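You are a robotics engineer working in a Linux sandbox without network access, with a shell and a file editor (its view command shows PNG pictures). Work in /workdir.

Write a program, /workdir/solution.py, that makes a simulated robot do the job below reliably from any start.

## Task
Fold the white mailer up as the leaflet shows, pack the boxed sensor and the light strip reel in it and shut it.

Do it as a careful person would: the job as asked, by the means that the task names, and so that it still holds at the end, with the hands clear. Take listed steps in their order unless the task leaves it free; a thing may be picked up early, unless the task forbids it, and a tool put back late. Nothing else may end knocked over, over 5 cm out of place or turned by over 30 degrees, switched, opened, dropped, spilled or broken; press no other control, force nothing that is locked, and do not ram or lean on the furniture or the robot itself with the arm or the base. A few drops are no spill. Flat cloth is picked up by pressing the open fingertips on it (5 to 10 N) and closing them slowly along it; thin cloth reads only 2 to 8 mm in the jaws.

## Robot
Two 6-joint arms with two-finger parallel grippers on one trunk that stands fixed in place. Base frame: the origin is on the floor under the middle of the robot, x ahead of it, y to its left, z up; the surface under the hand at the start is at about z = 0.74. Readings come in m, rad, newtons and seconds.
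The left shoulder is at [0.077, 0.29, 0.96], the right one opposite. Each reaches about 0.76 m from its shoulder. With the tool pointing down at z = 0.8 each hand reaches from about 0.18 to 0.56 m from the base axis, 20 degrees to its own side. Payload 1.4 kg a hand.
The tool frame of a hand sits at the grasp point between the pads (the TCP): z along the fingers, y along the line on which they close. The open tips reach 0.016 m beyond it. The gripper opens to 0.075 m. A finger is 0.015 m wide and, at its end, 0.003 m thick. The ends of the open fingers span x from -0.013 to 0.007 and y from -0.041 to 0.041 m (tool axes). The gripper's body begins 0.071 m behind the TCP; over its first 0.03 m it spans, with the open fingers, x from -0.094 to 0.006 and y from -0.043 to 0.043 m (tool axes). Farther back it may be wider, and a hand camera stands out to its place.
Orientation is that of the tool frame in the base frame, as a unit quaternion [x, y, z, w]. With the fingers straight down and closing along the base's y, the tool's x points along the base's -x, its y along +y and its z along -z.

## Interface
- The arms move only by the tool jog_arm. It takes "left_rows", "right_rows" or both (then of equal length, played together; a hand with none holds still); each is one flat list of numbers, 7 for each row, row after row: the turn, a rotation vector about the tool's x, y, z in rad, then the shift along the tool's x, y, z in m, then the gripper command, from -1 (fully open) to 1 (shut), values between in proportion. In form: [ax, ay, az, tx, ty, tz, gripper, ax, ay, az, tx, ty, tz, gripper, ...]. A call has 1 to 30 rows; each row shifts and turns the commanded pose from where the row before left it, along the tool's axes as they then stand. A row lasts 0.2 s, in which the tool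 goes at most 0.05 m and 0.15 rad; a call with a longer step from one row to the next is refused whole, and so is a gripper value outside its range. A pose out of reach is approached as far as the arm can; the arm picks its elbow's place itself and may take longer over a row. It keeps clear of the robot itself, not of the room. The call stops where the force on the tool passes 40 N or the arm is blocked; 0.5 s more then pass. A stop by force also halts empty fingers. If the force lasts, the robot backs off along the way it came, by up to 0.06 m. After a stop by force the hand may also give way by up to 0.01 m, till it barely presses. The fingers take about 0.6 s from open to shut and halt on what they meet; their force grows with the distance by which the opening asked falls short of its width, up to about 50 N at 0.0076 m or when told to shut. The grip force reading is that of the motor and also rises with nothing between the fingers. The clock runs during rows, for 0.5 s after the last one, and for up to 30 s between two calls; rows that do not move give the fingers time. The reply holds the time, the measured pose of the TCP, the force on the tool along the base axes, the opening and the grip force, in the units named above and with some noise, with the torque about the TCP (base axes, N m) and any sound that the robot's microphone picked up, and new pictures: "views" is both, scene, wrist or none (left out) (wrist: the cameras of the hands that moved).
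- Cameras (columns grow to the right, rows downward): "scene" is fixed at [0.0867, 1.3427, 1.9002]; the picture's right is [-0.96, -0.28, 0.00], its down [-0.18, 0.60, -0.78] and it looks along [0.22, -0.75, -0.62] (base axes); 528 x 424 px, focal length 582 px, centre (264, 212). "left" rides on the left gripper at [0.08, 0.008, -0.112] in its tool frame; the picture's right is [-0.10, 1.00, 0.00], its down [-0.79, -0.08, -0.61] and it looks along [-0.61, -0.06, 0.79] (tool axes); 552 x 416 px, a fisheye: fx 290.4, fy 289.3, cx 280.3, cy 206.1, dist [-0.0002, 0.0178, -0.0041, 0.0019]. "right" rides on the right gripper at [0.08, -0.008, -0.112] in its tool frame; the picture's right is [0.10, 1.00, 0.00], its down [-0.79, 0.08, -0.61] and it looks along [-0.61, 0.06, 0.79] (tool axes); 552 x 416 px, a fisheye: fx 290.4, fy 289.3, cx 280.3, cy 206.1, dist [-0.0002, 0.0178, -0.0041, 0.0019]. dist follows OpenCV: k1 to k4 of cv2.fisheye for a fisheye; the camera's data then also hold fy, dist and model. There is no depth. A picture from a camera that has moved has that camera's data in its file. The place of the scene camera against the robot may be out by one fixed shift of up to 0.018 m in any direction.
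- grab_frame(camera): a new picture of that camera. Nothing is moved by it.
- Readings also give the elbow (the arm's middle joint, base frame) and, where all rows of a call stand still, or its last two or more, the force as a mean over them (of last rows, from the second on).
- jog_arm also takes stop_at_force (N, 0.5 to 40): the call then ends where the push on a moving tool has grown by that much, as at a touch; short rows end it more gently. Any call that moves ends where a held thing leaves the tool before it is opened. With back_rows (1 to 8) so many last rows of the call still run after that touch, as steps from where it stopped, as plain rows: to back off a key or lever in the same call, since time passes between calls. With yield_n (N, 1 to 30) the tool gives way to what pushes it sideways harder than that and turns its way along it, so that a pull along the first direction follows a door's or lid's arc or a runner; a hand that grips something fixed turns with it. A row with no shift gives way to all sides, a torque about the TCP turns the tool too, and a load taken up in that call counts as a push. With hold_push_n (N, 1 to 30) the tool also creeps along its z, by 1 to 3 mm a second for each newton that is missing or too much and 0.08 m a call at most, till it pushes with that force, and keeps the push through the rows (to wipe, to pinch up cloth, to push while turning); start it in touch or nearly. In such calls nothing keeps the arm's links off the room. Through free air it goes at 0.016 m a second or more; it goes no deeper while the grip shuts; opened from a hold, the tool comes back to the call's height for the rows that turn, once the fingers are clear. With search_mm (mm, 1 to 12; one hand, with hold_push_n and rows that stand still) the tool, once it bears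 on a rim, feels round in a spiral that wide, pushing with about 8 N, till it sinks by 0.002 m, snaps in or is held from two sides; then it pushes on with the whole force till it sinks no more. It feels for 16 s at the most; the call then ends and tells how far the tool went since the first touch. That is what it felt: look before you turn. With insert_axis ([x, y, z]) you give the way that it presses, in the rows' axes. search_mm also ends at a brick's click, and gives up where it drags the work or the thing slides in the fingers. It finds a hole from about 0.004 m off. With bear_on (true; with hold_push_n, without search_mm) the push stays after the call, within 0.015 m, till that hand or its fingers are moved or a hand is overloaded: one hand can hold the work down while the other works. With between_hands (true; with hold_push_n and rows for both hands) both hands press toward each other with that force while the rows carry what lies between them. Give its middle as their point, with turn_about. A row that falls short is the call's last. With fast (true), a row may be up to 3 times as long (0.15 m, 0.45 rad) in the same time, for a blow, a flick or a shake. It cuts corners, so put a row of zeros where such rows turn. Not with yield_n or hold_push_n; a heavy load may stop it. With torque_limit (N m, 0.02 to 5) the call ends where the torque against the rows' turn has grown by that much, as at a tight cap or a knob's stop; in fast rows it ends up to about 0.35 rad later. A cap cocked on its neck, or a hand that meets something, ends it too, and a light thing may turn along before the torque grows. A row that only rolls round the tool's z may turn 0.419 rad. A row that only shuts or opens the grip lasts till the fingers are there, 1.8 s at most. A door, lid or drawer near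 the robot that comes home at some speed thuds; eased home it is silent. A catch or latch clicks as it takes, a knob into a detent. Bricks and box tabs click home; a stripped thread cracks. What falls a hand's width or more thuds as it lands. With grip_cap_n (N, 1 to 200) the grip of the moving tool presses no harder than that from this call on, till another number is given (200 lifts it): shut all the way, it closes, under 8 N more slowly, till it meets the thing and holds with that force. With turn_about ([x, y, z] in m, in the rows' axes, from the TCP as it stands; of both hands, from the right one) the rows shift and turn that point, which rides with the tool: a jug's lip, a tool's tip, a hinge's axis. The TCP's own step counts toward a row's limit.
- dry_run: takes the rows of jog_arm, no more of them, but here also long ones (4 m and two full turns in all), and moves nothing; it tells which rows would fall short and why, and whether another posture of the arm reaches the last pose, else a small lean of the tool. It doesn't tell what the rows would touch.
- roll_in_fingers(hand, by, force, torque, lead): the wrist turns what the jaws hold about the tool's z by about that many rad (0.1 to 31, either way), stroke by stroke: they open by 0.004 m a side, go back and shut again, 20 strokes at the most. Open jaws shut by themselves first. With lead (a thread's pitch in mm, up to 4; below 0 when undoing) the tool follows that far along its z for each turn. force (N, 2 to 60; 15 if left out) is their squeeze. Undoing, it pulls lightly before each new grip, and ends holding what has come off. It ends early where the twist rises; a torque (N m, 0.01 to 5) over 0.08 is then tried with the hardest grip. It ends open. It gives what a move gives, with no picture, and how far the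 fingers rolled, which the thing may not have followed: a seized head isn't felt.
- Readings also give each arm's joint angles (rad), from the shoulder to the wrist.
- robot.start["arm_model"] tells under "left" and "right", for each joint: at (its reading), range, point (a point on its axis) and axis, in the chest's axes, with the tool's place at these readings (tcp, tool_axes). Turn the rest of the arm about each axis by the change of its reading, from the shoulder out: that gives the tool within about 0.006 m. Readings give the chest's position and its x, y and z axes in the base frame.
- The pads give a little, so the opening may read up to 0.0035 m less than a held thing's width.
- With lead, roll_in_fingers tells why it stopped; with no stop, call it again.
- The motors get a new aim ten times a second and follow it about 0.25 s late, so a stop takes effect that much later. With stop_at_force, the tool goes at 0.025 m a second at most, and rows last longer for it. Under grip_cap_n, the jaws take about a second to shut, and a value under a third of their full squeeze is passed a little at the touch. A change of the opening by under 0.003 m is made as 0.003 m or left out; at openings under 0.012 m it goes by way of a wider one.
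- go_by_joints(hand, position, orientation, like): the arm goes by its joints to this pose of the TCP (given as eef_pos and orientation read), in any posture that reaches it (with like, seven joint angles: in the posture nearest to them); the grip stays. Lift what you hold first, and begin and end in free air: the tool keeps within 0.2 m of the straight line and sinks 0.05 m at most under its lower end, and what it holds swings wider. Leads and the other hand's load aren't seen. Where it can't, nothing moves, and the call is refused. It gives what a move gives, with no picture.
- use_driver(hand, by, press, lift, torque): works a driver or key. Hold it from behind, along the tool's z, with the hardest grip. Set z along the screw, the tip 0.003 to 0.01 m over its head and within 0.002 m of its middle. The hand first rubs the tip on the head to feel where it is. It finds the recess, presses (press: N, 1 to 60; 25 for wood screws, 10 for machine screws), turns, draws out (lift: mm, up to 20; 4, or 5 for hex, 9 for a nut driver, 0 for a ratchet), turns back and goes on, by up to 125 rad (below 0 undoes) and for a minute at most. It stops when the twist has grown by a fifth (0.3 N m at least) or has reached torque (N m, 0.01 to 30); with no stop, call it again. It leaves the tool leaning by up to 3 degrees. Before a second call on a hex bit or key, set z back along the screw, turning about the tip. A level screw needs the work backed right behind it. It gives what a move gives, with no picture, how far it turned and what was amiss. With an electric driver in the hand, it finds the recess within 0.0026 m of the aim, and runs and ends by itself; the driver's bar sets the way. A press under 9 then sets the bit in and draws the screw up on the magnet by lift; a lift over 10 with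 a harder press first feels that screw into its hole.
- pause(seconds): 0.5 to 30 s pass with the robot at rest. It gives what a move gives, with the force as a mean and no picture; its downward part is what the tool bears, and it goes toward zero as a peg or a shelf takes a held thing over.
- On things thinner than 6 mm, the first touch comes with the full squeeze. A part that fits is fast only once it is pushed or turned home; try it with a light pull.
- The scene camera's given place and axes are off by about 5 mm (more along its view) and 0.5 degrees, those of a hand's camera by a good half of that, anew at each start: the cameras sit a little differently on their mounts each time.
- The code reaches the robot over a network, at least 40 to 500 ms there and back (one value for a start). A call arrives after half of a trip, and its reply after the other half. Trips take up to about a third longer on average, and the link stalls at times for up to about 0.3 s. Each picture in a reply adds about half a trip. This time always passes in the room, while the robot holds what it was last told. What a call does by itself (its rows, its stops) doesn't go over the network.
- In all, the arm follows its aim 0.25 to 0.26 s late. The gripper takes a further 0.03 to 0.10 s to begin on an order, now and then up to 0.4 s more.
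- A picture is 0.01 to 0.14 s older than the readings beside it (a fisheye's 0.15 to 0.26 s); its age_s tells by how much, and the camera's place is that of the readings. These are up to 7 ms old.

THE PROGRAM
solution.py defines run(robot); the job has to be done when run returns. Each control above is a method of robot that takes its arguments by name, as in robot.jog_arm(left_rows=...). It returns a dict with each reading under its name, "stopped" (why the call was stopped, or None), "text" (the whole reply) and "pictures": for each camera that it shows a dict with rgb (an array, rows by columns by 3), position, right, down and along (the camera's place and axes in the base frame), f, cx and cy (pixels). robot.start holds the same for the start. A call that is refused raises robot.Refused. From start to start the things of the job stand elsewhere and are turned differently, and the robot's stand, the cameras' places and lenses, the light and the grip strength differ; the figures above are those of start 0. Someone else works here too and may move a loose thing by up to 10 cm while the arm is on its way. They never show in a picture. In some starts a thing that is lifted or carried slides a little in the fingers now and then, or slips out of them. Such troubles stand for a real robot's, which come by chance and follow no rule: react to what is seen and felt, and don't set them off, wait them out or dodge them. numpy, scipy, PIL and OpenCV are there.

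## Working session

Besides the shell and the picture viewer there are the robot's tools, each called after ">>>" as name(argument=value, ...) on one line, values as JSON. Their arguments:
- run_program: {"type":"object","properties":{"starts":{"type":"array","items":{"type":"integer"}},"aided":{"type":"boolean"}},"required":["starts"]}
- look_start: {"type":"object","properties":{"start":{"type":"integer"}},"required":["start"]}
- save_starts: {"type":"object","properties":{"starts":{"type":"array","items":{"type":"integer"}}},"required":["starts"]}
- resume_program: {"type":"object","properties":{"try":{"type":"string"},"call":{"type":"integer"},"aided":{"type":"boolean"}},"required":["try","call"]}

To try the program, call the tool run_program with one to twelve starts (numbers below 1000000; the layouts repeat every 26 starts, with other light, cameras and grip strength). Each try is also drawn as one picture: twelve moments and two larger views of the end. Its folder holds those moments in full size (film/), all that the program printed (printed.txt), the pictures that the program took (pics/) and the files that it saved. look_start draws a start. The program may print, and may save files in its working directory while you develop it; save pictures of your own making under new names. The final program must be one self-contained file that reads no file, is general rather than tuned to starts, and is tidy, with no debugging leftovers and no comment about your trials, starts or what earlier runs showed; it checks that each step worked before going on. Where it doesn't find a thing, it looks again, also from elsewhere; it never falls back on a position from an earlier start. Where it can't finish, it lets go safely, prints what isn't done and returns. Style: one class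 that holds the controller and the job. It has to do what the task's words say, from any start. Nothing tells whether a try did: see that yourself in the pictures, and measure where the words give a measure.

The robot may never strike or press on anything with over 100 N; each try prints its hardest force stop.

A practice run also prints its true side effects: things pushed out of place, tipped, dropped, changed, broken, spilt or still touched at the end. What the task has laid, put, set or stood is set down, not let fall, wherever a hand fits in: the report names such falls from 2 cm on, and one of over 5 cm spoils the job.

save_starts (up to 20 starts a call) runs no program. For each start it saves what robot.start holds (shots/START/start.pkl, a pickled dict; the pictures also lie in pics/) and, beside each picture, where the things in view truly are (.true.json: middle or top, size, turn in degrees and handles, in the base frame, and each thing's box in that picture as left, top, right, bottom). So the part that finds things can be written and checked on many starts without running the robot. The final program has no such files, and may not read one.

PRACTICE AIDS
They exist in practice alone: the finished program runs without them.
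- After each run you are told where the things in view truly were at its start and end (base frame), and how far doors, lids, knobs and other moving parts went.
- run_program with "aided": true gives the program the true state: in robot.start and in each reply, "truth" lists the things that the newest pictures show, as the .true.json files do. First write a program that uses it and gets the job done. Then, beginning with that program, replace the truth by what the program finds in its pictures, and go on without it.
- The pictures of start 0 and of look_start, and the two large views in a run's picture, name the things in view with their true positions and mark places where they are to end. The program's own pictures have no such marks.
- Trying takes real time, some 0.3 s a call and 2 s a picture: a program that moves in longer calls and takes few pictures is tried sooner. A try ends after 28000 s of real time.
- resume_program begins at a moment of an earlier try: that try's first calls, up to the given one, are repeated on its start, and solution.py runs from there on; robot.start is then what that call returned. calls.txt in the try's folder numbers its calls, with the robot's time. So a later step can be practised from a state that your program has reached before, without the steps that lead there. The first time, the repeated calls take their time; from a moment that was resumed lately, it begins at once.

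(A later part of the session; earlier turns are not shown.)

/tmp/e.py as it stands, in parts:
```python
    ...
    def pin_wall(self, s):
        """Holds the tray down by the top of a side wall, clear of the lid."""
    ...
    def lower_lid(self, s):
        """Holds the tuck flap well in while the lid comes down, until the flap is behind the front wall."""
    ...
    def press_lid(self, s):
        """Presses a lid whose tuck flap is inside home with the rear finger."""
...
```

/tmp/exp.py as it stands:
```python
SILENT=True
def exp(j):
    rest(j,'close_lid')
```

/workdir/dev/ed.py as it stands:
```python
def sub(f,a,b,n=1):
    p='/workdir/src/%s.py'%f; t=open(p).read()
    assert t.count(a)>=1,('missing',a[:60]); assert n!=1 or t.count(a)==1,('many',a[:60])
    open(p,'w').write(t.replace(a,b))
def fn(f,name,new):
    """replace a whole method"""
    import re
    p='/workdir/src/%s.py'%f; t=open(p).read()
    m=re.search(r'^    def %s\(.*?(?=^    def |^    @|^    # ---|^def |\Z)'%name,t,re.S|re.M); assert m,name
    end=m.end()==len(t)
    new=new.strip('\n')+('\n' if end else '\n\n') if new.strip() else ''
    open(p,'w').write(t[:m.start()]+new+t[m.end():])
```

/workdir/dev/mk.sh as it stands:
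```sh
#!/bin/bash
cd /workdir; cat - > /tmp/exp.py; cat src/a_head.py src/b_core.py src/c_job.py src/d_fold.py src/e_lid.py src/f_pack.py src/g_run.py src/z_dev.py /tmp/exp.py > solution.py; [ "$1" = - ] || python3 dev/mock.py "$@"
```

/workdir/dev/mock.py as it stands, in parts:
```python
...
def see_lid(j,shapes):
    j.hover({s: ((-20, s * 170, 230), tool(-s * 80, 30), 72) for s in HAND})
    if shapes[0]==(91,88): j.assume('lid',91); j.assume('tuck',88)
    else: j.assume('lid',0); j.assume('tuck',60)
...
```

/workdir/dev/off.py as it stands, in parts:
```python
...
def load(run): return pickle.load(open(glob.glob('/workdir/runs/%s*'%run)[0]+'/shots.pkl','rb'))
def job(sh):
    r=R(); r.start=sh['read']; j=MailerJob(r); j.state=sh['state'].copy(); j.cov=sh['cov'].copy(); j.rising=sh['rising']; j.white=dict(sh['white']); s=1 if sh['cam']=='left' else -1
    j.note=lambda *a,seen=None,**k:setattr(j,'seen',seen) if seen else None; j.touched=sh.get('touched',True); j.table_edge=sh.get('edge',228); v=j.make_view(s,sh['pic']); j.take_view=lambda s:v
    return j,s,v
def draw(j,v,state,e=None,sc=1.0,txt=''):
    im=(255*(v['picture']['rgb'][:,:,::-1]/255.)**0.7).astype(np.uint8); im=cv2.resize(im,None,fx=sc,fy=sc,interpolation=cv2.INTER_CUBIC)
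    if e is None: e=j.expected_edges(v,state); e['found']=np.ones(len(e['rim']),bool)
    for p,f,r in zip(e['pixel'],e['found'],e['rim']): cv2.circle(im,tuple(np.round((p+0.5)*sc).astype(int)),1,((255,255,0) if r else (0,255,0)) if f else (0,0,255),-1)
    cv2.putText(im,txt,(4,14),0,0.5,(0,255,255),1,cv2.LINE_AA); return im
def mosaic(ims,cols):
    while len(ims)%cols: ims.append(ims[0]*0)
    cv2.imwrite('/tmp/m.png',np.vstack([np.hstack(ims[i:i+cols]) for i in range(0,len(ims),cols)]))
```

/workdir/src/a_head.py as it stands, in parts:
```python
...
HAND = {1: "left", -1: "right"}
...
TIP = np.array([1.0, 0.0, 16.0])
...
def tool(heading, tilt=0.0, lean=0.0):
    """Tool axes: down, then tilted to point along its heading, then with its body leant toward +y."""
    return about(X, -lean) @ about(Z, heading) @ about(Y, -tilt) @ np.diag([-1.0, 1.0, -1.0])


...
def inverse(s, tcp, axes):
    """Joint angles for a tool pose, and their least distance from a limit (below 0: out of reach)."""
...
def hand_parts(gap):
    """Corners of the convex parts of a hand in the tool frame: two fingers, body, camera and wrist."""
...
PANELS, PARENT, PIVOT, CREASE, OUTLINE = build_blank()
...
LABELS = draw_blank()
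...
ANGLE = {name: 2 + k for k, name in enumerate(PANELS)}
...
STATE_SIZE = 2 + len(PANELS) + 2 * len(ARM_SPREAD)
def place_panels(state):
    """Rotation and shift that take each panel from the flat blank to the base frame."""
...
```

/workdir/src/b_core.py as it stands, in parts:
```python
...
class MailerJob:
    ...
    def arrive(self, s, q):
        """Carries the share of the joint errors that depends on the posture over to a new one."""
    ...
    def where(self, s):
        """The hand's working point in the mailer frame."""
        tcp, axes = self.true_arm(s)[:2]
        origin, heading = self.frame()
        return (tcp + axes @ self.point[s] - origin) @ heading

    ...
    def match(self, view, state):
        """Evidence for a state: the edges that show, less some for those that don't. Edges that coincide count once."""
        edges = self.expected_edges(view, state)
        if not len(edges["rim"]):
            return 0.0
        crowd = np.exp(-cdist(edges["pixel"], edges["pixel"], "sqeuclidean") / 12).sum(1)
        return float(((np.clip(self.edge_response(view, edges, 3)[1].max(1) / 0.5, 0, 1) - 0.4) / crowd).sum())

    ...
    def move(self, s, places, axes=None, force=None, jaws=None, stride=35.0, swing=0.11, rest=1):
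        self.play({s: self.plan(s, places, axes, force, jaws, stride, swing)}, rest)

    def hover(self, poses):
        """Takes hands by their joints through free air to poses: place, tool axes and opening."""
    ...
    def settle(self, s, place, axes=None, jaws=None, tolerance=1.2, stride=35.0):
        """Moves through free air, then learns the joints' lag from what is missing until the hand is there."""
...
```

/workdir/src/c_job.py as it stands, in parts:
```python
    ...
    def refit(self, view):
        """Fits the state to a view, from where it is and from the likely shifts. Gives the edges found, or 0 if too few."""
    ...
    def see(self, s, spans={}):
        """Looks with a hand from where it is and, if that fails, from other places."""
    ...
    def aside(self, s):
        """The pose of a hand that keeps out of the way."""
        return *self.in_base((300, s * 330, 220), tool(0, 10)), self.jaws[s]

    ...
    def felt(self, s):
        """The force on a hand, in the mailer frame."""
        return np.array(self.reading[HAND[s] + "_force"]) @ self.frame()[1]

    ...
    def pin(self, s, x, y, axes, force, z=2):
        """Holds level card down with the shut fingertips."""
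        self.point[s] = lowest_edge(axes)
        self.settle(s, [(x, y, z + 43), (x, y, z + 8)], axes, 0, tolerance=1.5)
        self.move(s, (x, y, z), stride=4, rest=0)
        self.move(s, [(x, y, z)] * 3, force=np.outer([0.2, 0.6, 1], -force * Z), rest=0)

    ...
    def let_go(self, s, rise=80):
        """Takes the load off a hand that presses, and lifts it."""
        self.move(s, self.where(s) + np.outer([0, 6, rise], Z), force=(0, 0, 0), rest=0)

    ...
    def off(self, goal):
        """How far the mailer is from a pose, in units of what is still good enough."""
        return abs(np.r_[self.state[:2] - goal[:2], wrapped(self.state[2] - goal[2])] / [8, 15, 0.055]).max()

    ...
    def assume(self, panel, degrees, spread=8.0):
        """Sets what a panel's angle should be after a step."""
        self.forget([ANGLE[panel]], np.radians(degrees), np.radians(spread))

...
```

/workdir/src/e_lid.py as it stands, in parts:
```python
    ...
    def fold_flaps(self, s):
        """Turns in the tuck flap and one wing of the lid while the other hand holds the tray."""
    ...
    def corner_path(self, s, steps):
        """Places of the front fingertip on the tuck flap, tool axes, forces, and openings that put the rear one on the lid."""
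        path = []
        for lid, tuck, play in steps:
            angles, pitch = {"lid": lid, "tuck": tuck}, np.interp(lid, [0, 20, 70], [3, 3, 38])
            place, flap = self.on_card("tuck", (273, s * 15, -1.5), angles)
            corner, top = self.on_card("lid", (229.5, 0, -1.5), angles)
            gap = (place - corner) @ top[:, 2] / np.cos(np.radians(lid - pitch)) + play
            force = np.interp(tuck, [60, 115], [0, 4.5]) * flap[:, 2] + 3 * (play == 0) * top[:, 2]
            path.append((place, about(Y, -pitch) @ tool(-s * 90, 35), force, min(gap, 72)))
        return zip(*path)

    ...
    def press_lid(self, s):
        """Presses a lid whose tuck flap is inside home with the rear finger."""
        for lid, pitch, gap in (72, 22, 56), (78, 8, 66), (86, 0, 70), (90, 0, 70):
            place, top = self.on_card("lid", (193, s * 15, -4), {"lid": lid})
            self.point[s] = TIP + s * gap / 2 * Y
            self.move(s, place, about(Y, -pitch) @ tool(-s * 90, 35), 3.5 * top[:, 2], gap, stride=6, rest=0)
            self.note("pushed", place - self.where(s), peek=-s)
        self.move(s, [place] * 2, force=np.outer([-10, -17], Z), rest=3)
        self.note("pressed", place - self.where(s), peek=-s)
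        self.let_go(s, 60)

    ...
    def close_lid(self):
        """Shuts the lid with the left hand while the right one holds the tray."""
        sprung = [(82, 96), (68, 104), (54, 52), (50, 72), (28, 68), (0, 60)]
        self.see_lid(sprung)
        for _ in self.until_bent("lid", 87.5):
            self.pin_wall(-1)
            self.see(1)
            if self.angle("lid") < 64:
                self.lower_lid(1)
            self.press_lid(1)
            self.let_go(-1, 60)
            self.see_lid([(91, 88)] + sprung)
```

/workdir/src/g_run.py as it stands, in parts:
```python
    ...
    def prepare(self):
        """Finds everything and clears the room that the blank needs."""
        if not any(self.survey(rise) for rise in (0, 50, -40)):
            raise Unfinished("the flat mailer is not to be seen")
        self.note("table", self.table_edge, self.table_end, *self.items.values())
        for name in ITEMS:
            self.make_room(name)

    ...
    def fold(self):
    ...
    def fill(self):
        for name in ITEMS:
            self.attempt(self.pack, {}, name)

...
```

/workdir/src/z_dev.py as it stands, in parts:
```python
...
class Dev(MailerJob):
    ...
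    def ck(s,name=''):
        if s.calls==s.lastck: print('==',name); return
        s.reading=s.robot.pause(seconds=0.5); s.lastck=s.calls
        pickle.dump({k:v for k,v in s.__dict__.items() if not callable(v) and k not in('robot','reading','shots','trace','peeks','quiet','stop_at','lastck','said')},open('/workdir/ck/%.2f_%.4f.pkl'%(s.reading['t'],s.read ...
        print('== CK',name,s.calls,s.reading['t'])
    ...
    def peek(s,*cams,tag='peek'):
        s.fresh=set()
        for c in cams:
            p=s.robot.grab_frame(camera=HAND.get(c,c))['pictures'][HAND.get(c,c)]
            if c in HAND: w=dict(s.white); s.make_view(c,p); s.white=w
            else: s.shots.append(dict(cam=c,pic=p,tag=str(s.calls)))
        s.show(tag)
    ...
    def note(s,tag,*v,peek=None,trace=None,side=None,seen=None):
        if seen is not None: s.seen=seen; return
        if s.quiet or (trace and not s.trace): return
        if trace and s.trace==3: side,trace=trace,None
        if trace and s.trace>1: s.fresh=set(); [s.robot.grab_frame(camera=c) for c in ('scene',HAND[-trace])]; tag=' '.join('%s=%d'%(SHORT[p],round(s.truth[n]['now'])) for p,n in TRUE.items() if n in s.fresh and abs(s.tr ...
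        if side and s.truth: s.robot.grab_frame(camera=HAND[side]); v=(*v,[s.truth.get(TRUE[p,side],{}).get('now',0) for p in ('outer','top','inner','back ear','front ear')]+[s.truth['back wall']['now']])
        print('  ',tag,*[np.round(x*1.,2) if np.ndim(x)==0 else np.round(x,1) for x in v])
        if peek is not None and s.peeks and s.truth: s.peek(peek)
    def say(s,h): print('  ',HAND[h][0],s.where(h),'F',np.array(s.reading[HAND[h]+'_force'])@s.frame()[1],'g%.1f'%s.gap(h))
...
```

View /tmp/m.png

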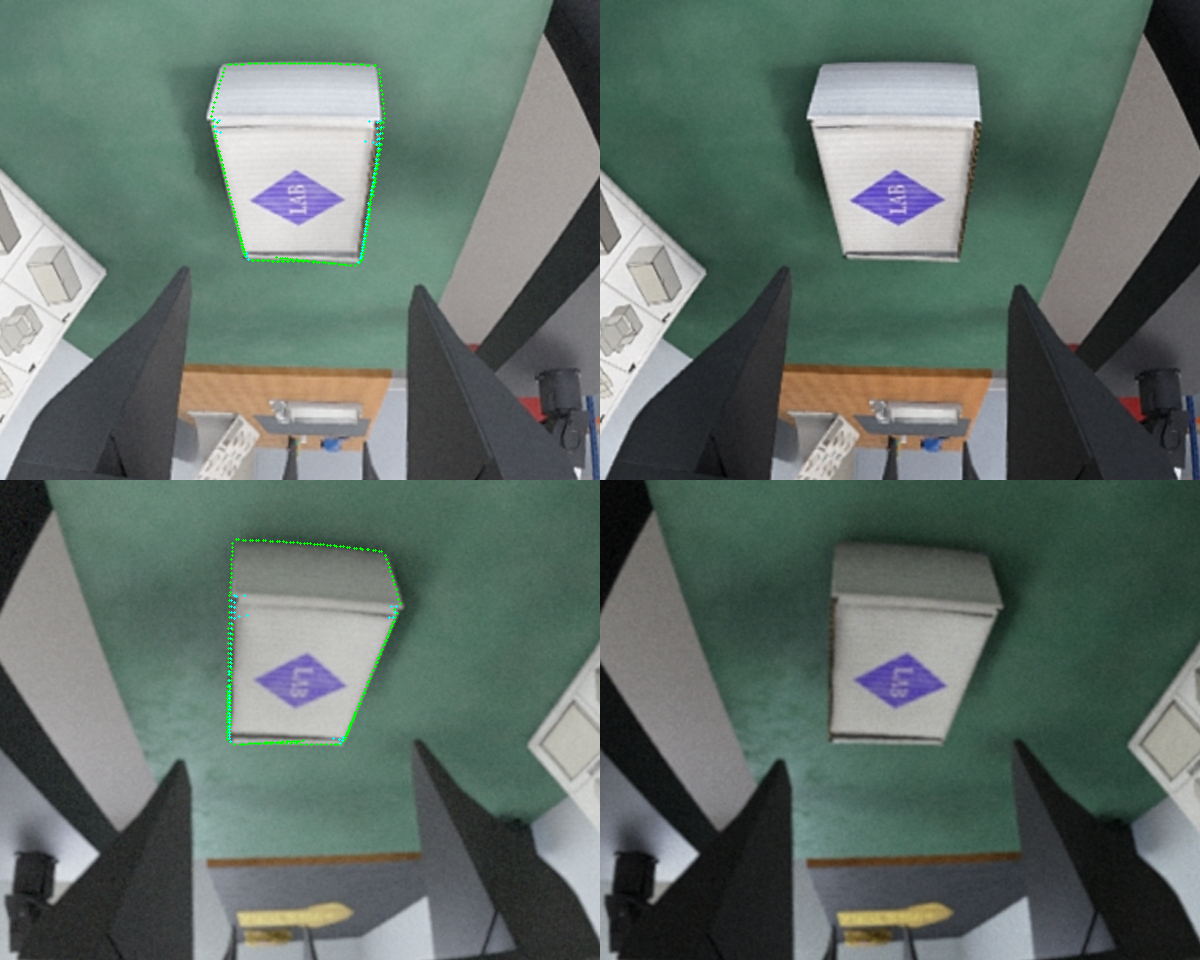

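```bash
cd /workdir; cat > /tmp/lid.py <<'E'
SILENT=True
def exp(j):
    if 'MOCK' in globals(): j.prepare(); j.fold(); j.fill(); [j.fold_flaps(s) for s in HAND]
    sprung = [(82, 96), (68, 104), (54, 52), (50, 72), (28, 68), (0, 60)]
    j.see_lid(sprung)
    j.pin_wall(-1); j.see(1); j.lower_lid(1); j.press_lid(1); j.let_go(-1,60)
    j.see_lid([(91,88)]+sprung)
    j.assume('lid',91,1); j.assume('tuck',88,1)
    j.ck('closed')
    for s in 1,-1:
        j.hover({-s:j.aside(-s)})
        for p,h,t in ((-20,s*40,150),85,55),((-20,s*110,130),85,55),((-20,s*80,170),80,45),((-40,s*90,115),70,55):
            j.hover({s:(p,tool(-s*h,t),75)}); j.peek(s)
        j.hover({s: ((-20, s * 170, 230), tool(-s * 80, 30), 72)})
E
dev/mk.sh 15 < /tmp/lid.py | tail -8
```

```text
lower_lid:1608 l TUCK=0 LID=5
press_lid:1616 l TUCK=5 Lw=5
press_lid:1618 l Lw=5 TUCK=6
press_lid:1620 l Lw=5 TUCK=2
exp:2019 r Rw=4 LID=6
exp:2020 l TUCK=1
== closed t=806 [408.  -0.] 
mock t=840
```

>>> resume_program(try="108_start70", call=699, aided=true)

```text
start 70: the program ran to its end; ended at 1152 s after 34 calls; force stops 0; side effects: none; picture: runs/110_start70/film.png
truly, at the start (base frame, m): white mailer middle [0.32, -0.019, 0.741], turned -116.0 degrees; boxed sensor middle [0.322, 0.382, 0.749], turned 148.0 degrees; white mailer inside top [0.323, -0.021, 0.743], turned -116.0 degrees; light strip reel middle [0.247, -0.312, 0.748], turned 42.0 degrees; white mailer right outer wall middle [0.266, -0.132, 0.741], turned to -0.0 degrees (shut 90.0, open 0.0); white mailer right back ear middle [0.348, -0.16, 0.741], turned to 0.0 degrees (shut 90.0, open 0.0); white mailer right wall top middle [0.251, -0.163, 0.741], turned to 0.0 degrees (shut 90.0, open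 0.0); white mailer right inner wall middle [0.236, -0.194, 0.741], turned to 0.0 degrees (shut 90.0, open 0.0); white mailer left front ear middle [0.291, 0.122, 0.741], turned to -0.0 degrees (shut 90.0, open 0.0); white mailer left outer wall middle [0.374, 0.094, 0.741], turned to -0.0 degrees (shut 90.0, open 0.0); white mailer left wall top middle [0.389, 0.125, 0.741], turned to 0.0 degrees (shut 90.0, open 0.0); white mailer left inner wall middle [0.404, 0.156, 0.741], turned to 0.0 degrees (shut 90.0, open 0.0); white mailer right front ear middle [0.192, -0.085, 0.741], turned to -0.0 degrees (shut 90.0, open 0.0); white mailer right lid wing middle [0.432, -0.19, 0.741], turned to 0.0 degrees (shut 90.0, open 0.0); white mailer back wall middle [0.399, -0.057, 0.741], turned to -0.0 degrees (shut 90.0, open 0.0); white mailer front wall middle [0.241, 0.019, 0.741], turned to 0.0 degrees (shut 90.0, open 0.0)
truly, at the end (base frame, m): white mailer middle [0.45, -0.006, 0.741], turned -72.0 degrees; boxed sensor middle [0.425, 0.02, 0.752], turned -161.0 degrees; white mailer inside top [0.453, -0.005, 0.743], turned -72.0 degrees; light strip reel middle [0.443, -0.043, 0.751], turned -4.0 degrees; white mailer right lid wing middle [0.496, -0.076, 0.854], turned to 93.2 degrees (shut 90.0, open 0.0); white mailer right wall top middle [0.478, -0.092, 0.804], turned to 91.6 degrees (shut 90.0, open 0.0); white mailer tuck flap middle [0.458, -0.004, 0.923], turned to 56.8 degrees (shut 90.0, open 0.0); white mailer right front ear middle [0.448, -0.102, 0.772], turned to 89.5 degrees (shut 90.0, open 0.0); white mailer right inner wall middle [0.477, -0.088, 0.773], turned to 87.8 degrees (shut 90.0, open 0.0); white mailer right outer wall middle [0.479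, -0.095, 0.773], turned to 89.6 degrees (shut 90.0, open 0.0); white mailer lid middle [0.492, 0.008, 0.858], turned to 10.4 degrees (shut 90.0, open 0.0); white mailer front wall middle [0.396, -0.024, 0.773], turned to 89.2 degrees (shut 90.0, open 0.0); white mailer left lid wing middle [0.446, 0.076, 0.854], turned to 96.9 degrees (shut 90.0, open 0.0); white mailer back wall middle [0.503, 0.011, 0.773], turned to 90.7 degrees (shut 90.0, open 0.0); white mailer left wall top middle [0.421, 0.079, 0.805], turned to 80.6 degrees (shut 90.0, open 0.0); white mailer left inner wall middle [0.422, 0.076, 0.775], turned to 98.7 degrees (shut 90.0, open 0.0)
truly, parts that move: white mailer right outer wall turns from 90 (shut) to 0 (open) degrees: -0 at the start, -0.1 to 90.4 on the way, 89.6 at the end; white mailer right back ear turns from 90 (shut) to 0 (open) degrees: 0 at the start, -5.6 to 145.5 on the way, 89.5 at the end; white mailer right wall top turns from 90 (shut) to 0 (open) degrees: 0 at the start, -0.1 to 98.3 on the way, 91.6 at the end; white mailer right inner wall turns from 90 (shut) to 0 (open) degrees: 0 at the start, 0 to 110.1 on the way, 87.8 at the end; white mailer left front ear turns from 90 (shut) to 0 (open) degrees: -0 at the start, -77.5 to 155.6 on the way, 89.5 at the end; white mailer left outer wall turns from 90 (shut) to 0 (open) degrees: -0 at the start, -0.1 to 90.4 on the way, 89.6 at the end; white mailer left wall top turns from 90 (shut) to 0 (open) degrees: 0 at the start, -0.1 to 98.4 on the way, 80.6 at the end; white mailer left inner wall turns from 90 (shut) to 0 (open) degrees: 0 at the start, 0 to 109 on the way, 98.7 at the end
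UNFINISHED the mailer could not be held down | looks failed 0
```

>>> resume_program(try="108_start66", call=691, aided=true)

```text
start 66: the program ran to its end; ended at 1293 s after 66 calls; force stops 0; side effects: none; picture: runs/111_start66/film.png
truly, at the start (base frame, m): white mailer middle [0.396, 0.051, 0.741], turned -131.0 degrees; boxed sensor middle [0.324, 0.305, 0.749], turned -61.0 degrees; white mailer inside top [0.399, 0.048, 0.743], turned -131.0 degrees; light strip reel middle [0.36, -0.313, 0.748], turned -136.0 degrees; white mailer right inner wall middle [0.268, -0.096, 0.741], turned to 0.0 degrees (shut 90.0, open 0.0); white mailer right wall top middle [0.29, -0.07, 0.741], turned to 0.0 degrees (shut 90.0, open 0.0); white mailer right back ear middle [0.385, -0.093, 0.741], turned to 0.0 degrees (shut 90.0, open 0.0); white mailer right outer wall middle [0.313, -0.044, 0.741], turned to -0.0 degrees (shut 90.0, open 0.0); white mailer right lid wing middle [0.458, -0.144, 0.741], turned to 0.0 degrees (shut 90.0, open 0.0); white mailer right front ear middle [0.255, 0.021, 0.741], turned to -0.0 degrees (shut 90.0, open 0.0); white mailer front wall middle [0.33, 0.108, 0.741], turned to 0.0 degrees (shut 90.0, open 0.0); white mailer back wall middle [0.462, -0.007, 0.741], turned to -0.0 degrees (shut 90.0, open 0.0); white mailer left front ear middle [0.406, 0.194, 0.741], turned to -0.0 degrees (shut 90.0, open 0.0); white mailer lid middle [0.527, -0.064, 0.741], turned to -0.0 degrees (shut 90.0, open 0.0); white mailer left outer wall middle [0.478, 0.145, 0.741], turned to -0.0 degrees (shut 90.0, open 0.0); white mailer left wall top middle [0.501, 0.171, 0.741], turned to 0.0 degrees (shut 90.0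, open 0.0)
truly, at the end (base frame, m): white mailer middle [0.418, 0.016, 0.741], turned -88.0 degrees; white mailer right wall top middle [0.42, -0.074, 0.805], turned to 80.9 degrees (shut 90.0, open 0.0); white mailer right outer wall middle [0.42, -0.077, 0.773], turned to 89.6 degrees (shut 90.0, open 0.0); white mailer right lid wing middle [0.421, -0.063, 0.779], turned to 97.2 degrees (shut 90.0, open 0.0); white mailer right inner wall middle [0.42, -0.07, 0.775], turned to 98.3 degrees (shut 90.0, open 0.0); white mailer lid middle [0.418, 0.016, 0.802], turned to 91.3 degrees (shut 90.0, open 0.0); white mailer front wall middle [0.361, 0.014, 0.773], turned to 89.3 degrees (shut 90.0, open 0.0); white mailer back wall middle [0.474, 0.017, 0.773], turned to 91.1 degrees (shut 90.0, open 0.0); white mailer left wall top middle [0.416, 0.106, 0.805], turned to 80.5 degrees (shut 90.0, open 0.0); white mailer left outer wall middle [0.415, 0.109, 0.773], turned to 89.6 degrees (shut 90.0, open 0.0); white mailer left inner wall middle [0.416, 0.102, 0.775], turned to 98.8 degrees (shut 90.0, open 0.0); leaflet middle [0.787, 0.015, 0.873], turned -93.0 degrees
truly, parts that move: white mailer right inner wall turns from 90 (shut) to 0 (open) degrees: 0 at the start, 0 to 111.6 on the way, 98.3 at the end; white mailer right wall top turns from 90 (shut) to 0 (open) degrees: 0 at the start, -0.8 to 98 on the way, 80.9 at the end; white mailer right back ear turns from 90 (shut) to 0 (open) degrees: 0 at the start, -6.4 to 144.1 on the way, 89.5 at the end; white mailer right outer wall turns from 90 (shut) to 0 (open) degrees: -0 at the start, -0.1 to 90.4 on the way, 89.6 at the end; white mailer right lid wing turns from 90 (shut) to 0 (open) degrees: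 0 at the start, 0 to 172 on the way, 97.2 at the end; white mailer right front ear turns from 90 (shut) to 0 (open) degrees: -0 at the start, -77.3 to 156.5 on the way, 89.5 at the end; white mailer front wall turns from 90 (shut) to 0 (open) degrees: 0 at the start, 0 to 160.9 on the way, 89.3 at the end; white mailer back wall turns from 90 (shut) to 0 (open) degrees: -0 at the start, -0 to 91.2 on the way, 91.1 at the end
DONE | looks failed 0
```

```bash
cd /workdir; cut -c1-170 runs/110_start70/log.txt; echo; cut -c1-170 runs/111_start66/log.txt; sed -n 180,186p runs/108_start70/log.txt | cut -c1-170
```

```text
  #1 Rlook F=89 B=90 TUCK=57 Lo=90 Lt=80(90)! Li=99(90)! Lw=97 Rfe=90 Rbe=90 Ro=90 Rt=80(90)! Ri=99(90)! Rw=97 | 402 6 -0.6 d [16  1] 0.6
  #3 Llook Lfe=90 Lt=80(90)! Li=99(90)! Rt=80(90)! Ri=99(90)! | 401 5 -0.6 d [17  2] 0.6
  #4 Rlook Lt=80(90)! Li=99(90)! Rt=80(90)! Ri=99(90)! | 401 6 -0.5 d [17  2] 0.5
   pinned [-18.7 -92.6  57.7] [ 0.3 -0.8 22.3]
  #5 Rlook Lt=80(90)! Li=99(90)! Rt=80(90)! Ri=99(90)! | 383 -4 -2.9 d [14  3] 0.9
   pinned [-18.5 -90.6  54.8] [ 0.6  1.5 17.7]
  #6 Rlook LID=9(1)! Lt=81(90)! Rt=90 Ri=89 | 406 -7 7.3 d [17 -2] 0.7
   pinned [-13.4 -90.7  55.8] [-0.1  0.3 18.7]
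  #9 peek Rw=93 | 406 -7 7.3 d [44 -2] 10.7
UNFINISHED the mailer could not be held down

  #1 Rlook F=90 TUCK=58 Lfe=90 Lo=90 Lt=80(90)! Li=99(90)! Lw=97 Rfe=90 Ro=90 Rt=81(90)! Ri=98(90)! Rw=97 | 406 8 0.8 d [ 9 11] 2.2
  #3 Llook Lt=80(90)! Li=99(90)! Rt=81(90)! Ri=98(90)! | 405 7 0.8 d [10 12] 2.2
  #4 Rlook B=90 Lt=80(90)! Rbe=90 Rt=81(90)! Ri=98(90)! | 405 8 0.9 d [10 11] 2.1
   pinned [-15.4 -90.8  61.5] [ 0.7 -1.3 22. ]
  #5 Llook Lt=80(90)! Rt=81(90)! Ri=98(90)! | 406 8 0.9 d [10 11] 2.1
   lowered 46.9
  #6 peek LID=74 TUCK=116 | 406 8 0.9 d [12 11] 1.1
   pushed [-5.1 -0.4 -4.6]
  #7 peek TUCK=102 | 406 8 0.9 d [12 11] 1.1
   pushed [ 4.8 -5.7  8.4]
  #8 peek LID=84 TUCK=96 | 406 8 0.9 d [12 11] 1.1
   pushed [ 3.9 -6.6  7.7]
  #9 peek LID=91 TUCK=89 | 406 8 0.9 d [12 11] 1.1
   pushed [ 5.  -7.1  4. ]
  #10 peek  | 406 8 0.9 d [12 11] 1.1
   pressed [  8.4 -11.3   8.7]
  #11 peek  | 406 8 0.9 d [12 11] 1.1
  #13 Rlook Lbe=90 Lt=80(90)! Li=99(90)! Rt=81(90)! Ri=98(90)! | 406 8 -0.5 d [12 11] 2.5
  #15 Llook LID=91(85)! Lt=80(90)! Li=99(90)! Rt=81(90)! Ri=98(90)! | 408 8 -0.3 d [10 11] 2.3
== CK closed 737 1250.0
  #16 peek  | 408 8 -0.3 d [10 11] 2.3
  #17 peek  | 408 8 -0.3 d [10 11] 2.3
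  #18 peek  | 408 8 -0.3 d [10 11] 2.3
  #19 peek  | 408 8 -0.3 d [10 11] 2.3
  #20 peek  | 408 8 -0.3 d [10 11] 2.3
  #21 peek  | 408 8 -0.3 d [10 11] 2.3
  #22 peek  | 408 8 -0.3 d [10 11] 2.3
  #23 peek  | 408 8 -0.3 d [10 11] 2.3
DONE
   creased 4.6 [ 57.4 -50.4 122. ]
  #102 peek LID=7 Rw=172 | 405 -5 -1.3 d [16 12] 1.3
  #103 Rlook LID=1 Lt=81(90)! Li=100(90)! Rt=80(90)! Rw=97 | 403 7 -0.3 d [18 -1] 0.3
  #104 Rlook Lt=80(90)! Li=99(90)! Rt=80(90)! Ri=99(90)! | 399 6 -0.2 d [19  1] 0.2
  #105 Llook Lt=80(90)! Li=99(90)! Rt=80(90)! Ri=99(90)! | 401 5 -0.2 d [17  2] 0.2
== CK lower_lid(1) 699 1104.1
   lowered 46.8
```

```bash
cd /workdir; for s in 52 54 56 57 61 63 65 66 68 70 73 76; do echo "$s: $(grep -B1 -A2 -m1 'CK lower_lid' runs/108_start$s/log.txt | head -1 | sed 's/.*| //') -> $(grep -A2 -m1 'CK lower_lid' runs/108_start$s/log.txt | tail -1 | cut -c1-110)"; done; grep -n "def hold_by_wall" -A26 src/d_fold.py
cat > /tmp/o.py <<'E'
exec(open('/workdir/dev/off.py').read())
S=load('111_start66'); ims=[]
for k in range(16,24):
    sh=S[k]; j,s,v=job(sh); j.arrive(s,v['q']); st0=j.state.copy(); c0=j.cov.copy(); out=[]
    j.refit(v); base=j.state.copy()
    for a in (92,90,88,86,84,82,80,76):
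        st=base.copy(); st[ANGLE['lid']]=np.radians(a); st[ANGLE['tuck']]=np.radians(180-a); out.append(j.match(v,st))
    print(k,np.round(out,1),np.degrees(base[ANGLE['lid']]).round(1))
    ims.append(draw(j,v,base,sc=0.75,txt=str(k)))
mosaic(ims,4)
E
python3 /tmp/o.py
```

```text
52: 403 6 1.1 d [12  6] -0.1 ->   #110 peek LID=71 TUCK=126 | 403 6 1.1 d [12  4] -0.1
54: 409 -6 0.8 d [-1 -2] -0.8 ->   #115 peek LID=75 TUCK=82 | 409 -6 0.8 d [35  3] 6.2
56: 409 4 1.5 d [-8  2] -0.5 ->   #105 peek LID=68 TUCK=106 | 409 4 1.5 d [14 -5] -3.5
57: 412 4 -0.7 d [-9 12] 0.7 ->   #99 peek LID=75 TUCK=81 | 412 4 -0.7 d [23 11] -0.3
61: 407 6 1.3 d [7 2] -0.3 ->   #100 peek LID=70 TUCK=113 | 407 6 1.3 d [21  1] 1.7
63: 411 -2 0.6 d [-3  0] -0.6 ->   #96 peek LID=73 TUCK=84 | 411 -2 0.6 d [32  0] 0.4
65: 415 4 -0.5 d [ 0 14] 1.5 ->   #103 peek LID=72 TUCK=113 | 415 4 -0.5 d [ 8 14] 4.5
66: 404 7 1.3 d [11 11] 1.7 ->   #110 peek LID=74 TUCK=80 | 404 7 1.3 d [45 15] 4.7
68: 419 -9 -1.2 d [10 -3] -0.8 ->   #102 peek LID=70 TUCK=123 | 419 -9 -1.2 d [13 -5] -0.8
70: 401 5 -0.2 d [17  2] 0.2 ->   #106 peek LID=68 TUCK=106 | 401 5 -0.2 d [41 -1] -0.8
73: 394 2 -0.7 d [8 2] -0.3 ->   #110 peek LID=64 TUCK=128 | 394 2 -0.7 d [6 1] -0.3
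76: 411 -6 0.2 d [-1  1] -1.2 ->   #104 peek LID=68 TUCK=105 | 411 -6 0.2 d [21 -1] 1.8
259:    def hold_by_wall(self, s, x, z, tilt, goal):
260-        """Takes a finished side wall from above, slides the tray to a pose, and holds it down there."""
261-        axes, place = tool(0, tilt), np.array([x, s * 90, z])
262-        for _ in range(3):
263-            self.hover({s: (place + [-15, s * 10, 70], axes, 36)})
264-            self.see(s)
265-            self.settle(s, [place + [-8, 0, 45], place], tolerance=2)
266-            self.set_jaws(s, 0, 45, 5)
267-            self.note("gap", self.gap(s))
268-            if 5 < self.gap(s) < 14:
269-                place = self.where(s)
270-                if self.off(goal) > 1:
271-                    self.forget(POSE, goal, [4, 4, 0.04])
272-                self.move(s, [place] * 2, axes, [0 * Z, -10 * Z], stride=8, swing=0.05)
273-                return
274-            self.release(s)
275-        raise Unfinished("the mailer could not be held by its wall")
276-
277-    def release(self, s):
278-        """Lets go of the ear or wall that a hand holds."""
279-        self.move(s, self.where(s), force=(0, 0, 0), rest=0)
280-        self.set_jaws(s, 32)
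281-        self.move(s, self.where(s) + [-20, 0, 70], rest=0)
282-
283-    def side_path(self, s, angles, push=2.3):
284-        """Places, tool axes and forces with which the jaws, as a fork round the inner wall, swing the outer wall."""
285-        path = []
16 [34.1 34.3 33.6 32.9 30.4 25.6 22.  16.5] 87.0
17 [21.8 21.9 19.7 19.6 18.1 15.6 13.7 11.3] 87.9
18 [33.6 32.5 33.  32.2 32.  30.5 28.1 24.6] 86.7
19 [39.5 40.2 38.2 37.9 36.  32.3 29.8 29.4] 88.0
20 [35.6 35.7 34.1 32.1 30.8 25.4 19.5 11.9] 87.1
21 [24.7 24.9 22.6 21.8 21.2 18.3 15.8 14.1] 88.0
22 [34.9 33.4 33.  32.3 32.1 31.  27.5 24.6] 86.2
23 [43.9 44.7 42.6 42.2 39.5 37.2 36.  35.2] 88.3
```

View /tmp/m.png

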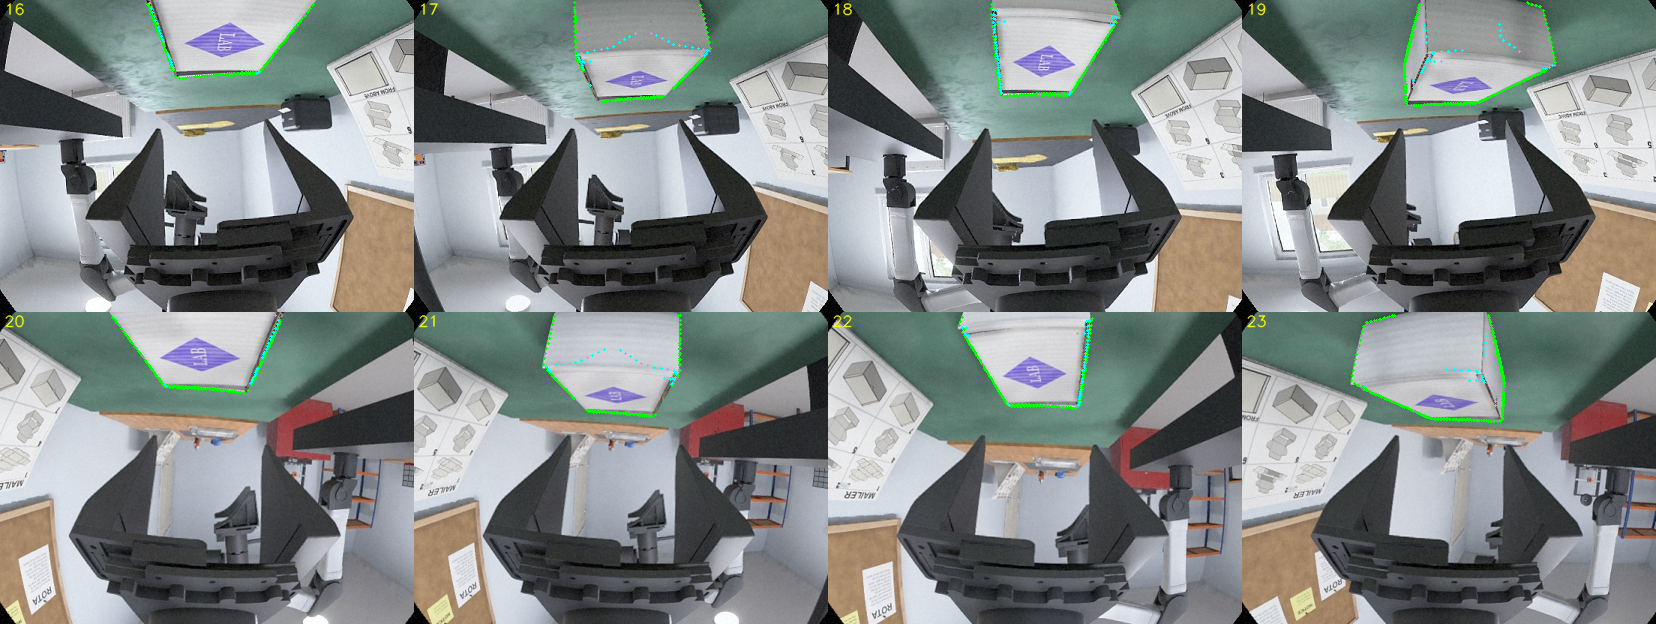

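```bash
cd /workdir; cat > /tmp/o.py <<'E'
exec(open('/workdir/dev/off.py').read())
from scipy.spatial import cKDTree
P=[]
parts=hand_parts(0); parts[4][:,1]*=43/55
for part in parts:
    d=part[:,None]+(part[None]-part[:,None])*np.linspace(0,1,13)[:,None,None,None]; P.append(d.reshape(-1,3))
P=np.vstack(P); P=P[np.unique(np.round(P/4),axis=0,return_index=True)[1]]
FL=np.argwhere(LABELS[::2,::2]>=0)*2; FK=LABELS[FL[:,0],FL[:,1]]; FP=np.c_[FL-300,0*FK]
W=[]
for lid in (-6,0,20,50):
    st=np.zeros(STATE_SIZE)
    for p in PANELS[1:]: st[ANGLE[p]]=np.pi/2
    st[ANGLE['lid']]=np.radians(lid)
    rots,sh=place_panels(st); W.append(np.einsum('nij,nj->ni',rots[FK],FP)+sh[FK]-[0,0,740])
T=cKDTree(np.vstack(W)); res=[]
for y0 in (0,-20,-40,-60):
  for h in (-20,-10,0,10,20,40,70,90,100,110,120):
    for t in (-25,-18,-10,-5,0,20,35,45,52):
      for l in (-60,-50,-40,-25,0):
        A=tool(h,t,l); ft=P[P[:,2]>10]; off=((ft-TIP)@A.T)[:,0].min()
        tip=np.array([58-off,y0,35.]); C=(P-TIP)@A.T+tip
        if C[:,2].min()<18: continue
        m=min(inverse(-1,tip+[x,0,740]-A@TIP+d,A)[1] for x in (405,430) for d in (np.zeros(3),np.array([15,-60,40.])))
        if m<0.05: continue
        far=P[:,2]<-50; mid=(P[:,2]<-10)&~far
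        if (C[(abs(C[:,1])<90)&(C[:,2]<170),0]<57).any(): continue
        res.append((y0,h,t,l,m,T.query(C[far])[0].min(),T.query(C[mid])[0].min(),C[:,2].min()))
res=np.array(res)
for y0 in (0,-20,-40,-60):
    r=res[res[:,0]==y0]; sc=np.minimum(r[:,4]*60,r[:,5]); print(np.round(r[np.argsort(-sc)[:6]],2))
E
python3 /tmp/o.py
```

```text
[[  0.    0.   -5.  -60.    0.5   3.2   4.3  29. ]
 [  0.   10.   -5.  -60.    0.5   0.8   1.1  31.8]
 [  0.    0.    0.  -60.    0.5   0.3   0.6  32.4]]
[[-20.    0.   -5.  -60.    0.4   3.2   4.3  29. ]
 [-20.    0.   -5.  -50.    0.4   2.6   3.9  32.4]
 [-20.  -10.   -5.  -50.    0.4   1.7   3.1  29.3]
 [-20.   10.   -5.  -60.    0.4   0.8   1.1  31.8]
 [-20.   10.   -5.  -50.    0.4   0.4   0.2  32.3]
 [-20.    0.    0.  -60.    0.5   0.3   0.6  32.4]]
[[-40.  -10.   -5.  -50.    0.4   8.2   2.2  29.3]
 [-40.  -10.   -5.  -40.    0.3   5.8   2.3  32. ]
 [-40.    0.   -5.  -60.    0.4   3.2   4.3  29. ]
 [-40.    0.   -5.  -50.    0.4   2.6   3.9  32.4]
 [-40.    0.   -5.  -40.    0.3   2.2   3.5  32.7]
 [-40.    0.    0.  -60.    0.5   1.7   0.6  32.4]]
[[-60.    0.   -5.  -60.    0.3  18.5   2.9  29. ]
 [-60.  -10.    0.  -60.    0.5  18.5   1.1  19.5]
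 [-60.    0.    0.  -60.    0.5  18.    0.1  32.4]
 [-60.   10.   -5.  -60.    0.4  17.7   3.1  31.8]
 [-60.   20.   -5.  -60.    0.4  16.    1.6  31.1]
 [-60.  -20.   -5.  -40.    0.4  13.3   0.7  31.5]]
```

```bash
cd /workdir; python3 - <<'E'
exec(open('/workdir/dev/ed.py').read())
fn('e_lid','pin_wall','''    def back_up(self, s):
        """Sets the backs of the shut fingers behind the back wall, so that the tray can't slide away."""
        axes = tool(0, -5, s * 55)
        self.hover({s: ((80, s * 135, 125), axes, 0)})
        self.point[s] = TIP + 6 * X
        self.settle(s, [(74, s * 90, 70), (70, s * 15, 35)], tolerance=3)
        self.settle(s, (57, s * 15, 35), tolerance=2, stride=5)
        self.note("backed", self.where(s), self.felt(s), peek=-s)
''')
s=open('src/e_lid.py').read()
s=s.replace('(273, s * 15, -1.5)','(273, 0, -1.5)').replace('(193, s * 15, -4)','(193, 0, -4)')
s=s.replace('''            self.pin_wall(-1)
''','''            self.back_up(-1)
''').replace('''            self.let_go(-1, 60)
''','''            self.move(-1, [(72, -20, 38), (80, -135, 125)])
''')
open('src/e_lid.py','w').write(s)
E
cat > /tmp/lid.py <<'E'
SILENT=True
def exp(j):
    if 'MOCK' in globals(): j.prepare(); j.fold(); j.fill(); [j.fold_flaps(s) for s in HAND]
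    sprung = [(82, 96), (68, 104), (54, 52), (50, 72), (28, 68), (0, 60)]
    j.see_lid(sprung)
    j.back_up(-1); j.see(1); j.lower_lid(1); j.press_lid(1); j.move(-1, [(72, -20, 38), (80, -135, 125)])
    j.see_lid([(91,88)]+sprung)
    j.ck('closed')
    for s in 1,-1:
        j.hover({-s:j.aside(-s)})
        for p,h,t in ((-40,s*90,115),70,55),((-40,s*120,110),70,45):
            j.hover({s:(p,tool(-s*h,t),75)}); j.peek(s)
        j.hover({s: ((-20, s * 170, 230), tool(-s * 80, 30), 72)})
    j.hover({1:((0,0,140),tool(-90,20),0)})
    for x in 40,-40,40,-40:
        j.pin(1,x,0,tool(-90,20),12,64); j.say(1); j.let_go(1,40)
E
dev/mk.sh 15 < /tmp/lid.py | tail -16;  dev/mk.sh 22 < /tmp/lid.py | tail -14
```

```text
fold_wing:1543 l Lw=1 LID=1
fold_wing:1548 l Lw=1
== fold_flaps(-1) t=713 [408.  -0.] 
hold_by_wall:1322 l F=6
hold_by_wall:1329 l Lt=2 Li=4 Lo=4 cmdtrunk=8
fold_wing:1539 r Rw=1 LID=1
fold_wing:1543 r Rw=1 LID=1
fold_wing:1548 r Rw=1
back_up:1593 r B=3 LID=4
lower_lid:1604 l TUCK=0 LID=5
press_lid:1612 l TUCK=5
press_lid:1614 l TUCK=6
press_lid:1616 l TUCK=2
exp:2016 l TUCK=1
== closed t=805 [408.  -0.] 
mock t=856
== fold_flaps(-1) t=682 [428.   0.] 
hold_by_wall:1322 l F=6
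hold_by_wall:1329 l Lt=2 Li=4 F=6 Lo=4
fold_wing:1539 r Rw=1 LID=1
fold_wing:1543 r Rw=1 LID=1
fold_wing:1548 r Rw=1
back_up:1593 r B=3 LID=4
lower_lid:1604 l TUCK=0 LID=5
press_lid:1612 l TUCK=5
press_lid:1614 l TUCK=6
press_lid:1616 l TUCK=2
exp:2016 l TUCK=1
== closed t=774 [428.   0.] 
mock t=825
```

>>> resume_program(try="108_start70", call=699, aided=true)

```text
start 70: the program ran to its end; ended at 1237 s after 86 calls; force stops 0; side effects: none; picture: runs/112_start70/film.png
truly, at the start (base frame, m): white mailer middle [0.32, -0.019, 0.741], turned -116.0 degrees; boxed sensor middle [0.322, 0.382, 0.749], turned 148.0 degrees; white mailer inside top [0.323, -0.021, 0.743], turned -116.0 degrees; light strip reel middle [0.247, -0.312, 0.748], turned 42.0 degrees; white mailer right outer wall middle [0.266, -0.132, 0.741], turned to -0.0 degrees (shut 90.0, open 0.0); white mailer right back ear middle [0.348, -0.16, 0.741], turned to 0.0 degrees (shut 90.0, open 0.0); white mailer right wall top middle [0.251, -0.163, 0.741], turned to 0.0 degrees (shut 90.0, open 0.0); white mailer right inner wall middle [0.236, -0.194, 0.741], turned to 0.0 degrees (shut 90.0, open 0.0); white mailer left front ear middle [0.291, 0.122, 0.741], turned to -0.0 degrees (shut 90.0, open 0.0); white mailer left outer wall middle [0.374, 0.094, 0.741], turned to -0.0 degrees (shut 90.0, open 0.0); white mailer left wall top middle [0.389, 0.125, 0.741], turned to 0.0 degrees (shut 90.0, open 0.0); white mailer left inner wall middle [0.404, 0.156, 0.741], turned to 0.0 degrees (shut 90.0, open 0.0); white mailer right front ear middle [0.192, -0.085, 0.741], turned to -0.0 degrees (shut 90.0, open 0.0); white mailer right lid wing middle [0.432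, -0.19, 0.741], turned to 0.0 degrees (shut 90.0, open 0.0); white mailer back wall middle [0.399, -0.057, 0.741], turned to -0.0 degrees (shut 90.0, open 0.0); white mailer front wall middle [0.241, 0.019, 0.741], turned to 0.0 degrees (shut 90.0, open 0.0)
truly, at the end (base frame, m): white mailer middle [0.408, 0.004, 0.741], turned -89.0 degrees; light strip reel middle [0.408, -0.032, 0.751], turned -14.0 degrees; white mailer lid middle [0.411, 0.004, 0.812], turned to 83.2 degrees (shut 90.0, open 0.0); white mailer tuck flap middle [0.356, 0.004, 0.791], turned to 95.0 degrees (shut 90.0, open 0.0); white mailer front wall middle [0.352, 0.004, 0.773], turned to 89.3 degrees (shut 90.0, open 0.0); white mailer left wall top middle [0.407, 0.094, 0.805], turned to 80.5 degrees (shut 90.0, open 0.0); white mailer left lid wing middle [0.407, 0.083, 0.789], turned to 97.1 degrees (shut 90.0, open 0.0); white mailer right wall top middle [0.41, -0.086, 0.805], turned to 80.0 degrees (shut 90.0, open 0.0); white mailer right lid wing middle [0.409, -0.075, 0.789], turned to 97.2 degrees (shut 90.0, open 0.0); white mailer back wall middle [0.465, 0.005, 0.773], turned to 89.2 degrees (shut 90.0, open 0.0); white mailer right inner wall middle [0.41, -0.082, 0.775], turned to 99.2 degrees (shut 90.0, open 0.0); white mailer left outer wall middle [0.407, 0.098, 0.773], turned to 89.6 degrees (shut 90.0, open 0.0); white mailer right outer wall middle [0.41, -0.089, 0.773], turned to 89.6 degrees (shut 90.0, open 0.0); leaflet middle [0.792, -0.061, 0.873], turned -91.0 degrees
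truly, parts that move: white mailer right outer wall turns from 90 (shut) to 0 (open) degrees: -0 at the start, -0 to 89.6 on the way, 89.6 at the end; white mailer right back ear turns from 90 (shut) to 0 (open) degrees: 0 at the start, 0 to 0 on the way, 0 at the end; white mailer right wall top turns from 90 (shut) to 0 (open) degrees: 0 at the start, 0 to 80 on the way, 80 at the end; white mailer right inner wall turns from 90 (shut) to 0 (open) degrees: 0 at the start, 0 to 99.3 on the way, 99.2 at the end; white mailer left front ear turns from 90 (shut) to 0 (open) degrees: -0 at the start, -0 to 89.5 on the way, 89.5 at the end; white mailer left outer wall turns from 90 (shut) to 0 (open) degrees: -0 at the start, -0 to 89.6 on the way, 89.6 at the end; white mailer left wall top turns from 90 (shut) to 0 (open) degrees: 0 at the start, 0 to 80.5 on the way, 80.5 at the end; white mailer left inner wall turns from 90 (shut) to 0 (open) degrees: 0 at the start, 0 to 98.8 on the way, 98.7 at the end
DONE | looks failed 0
```

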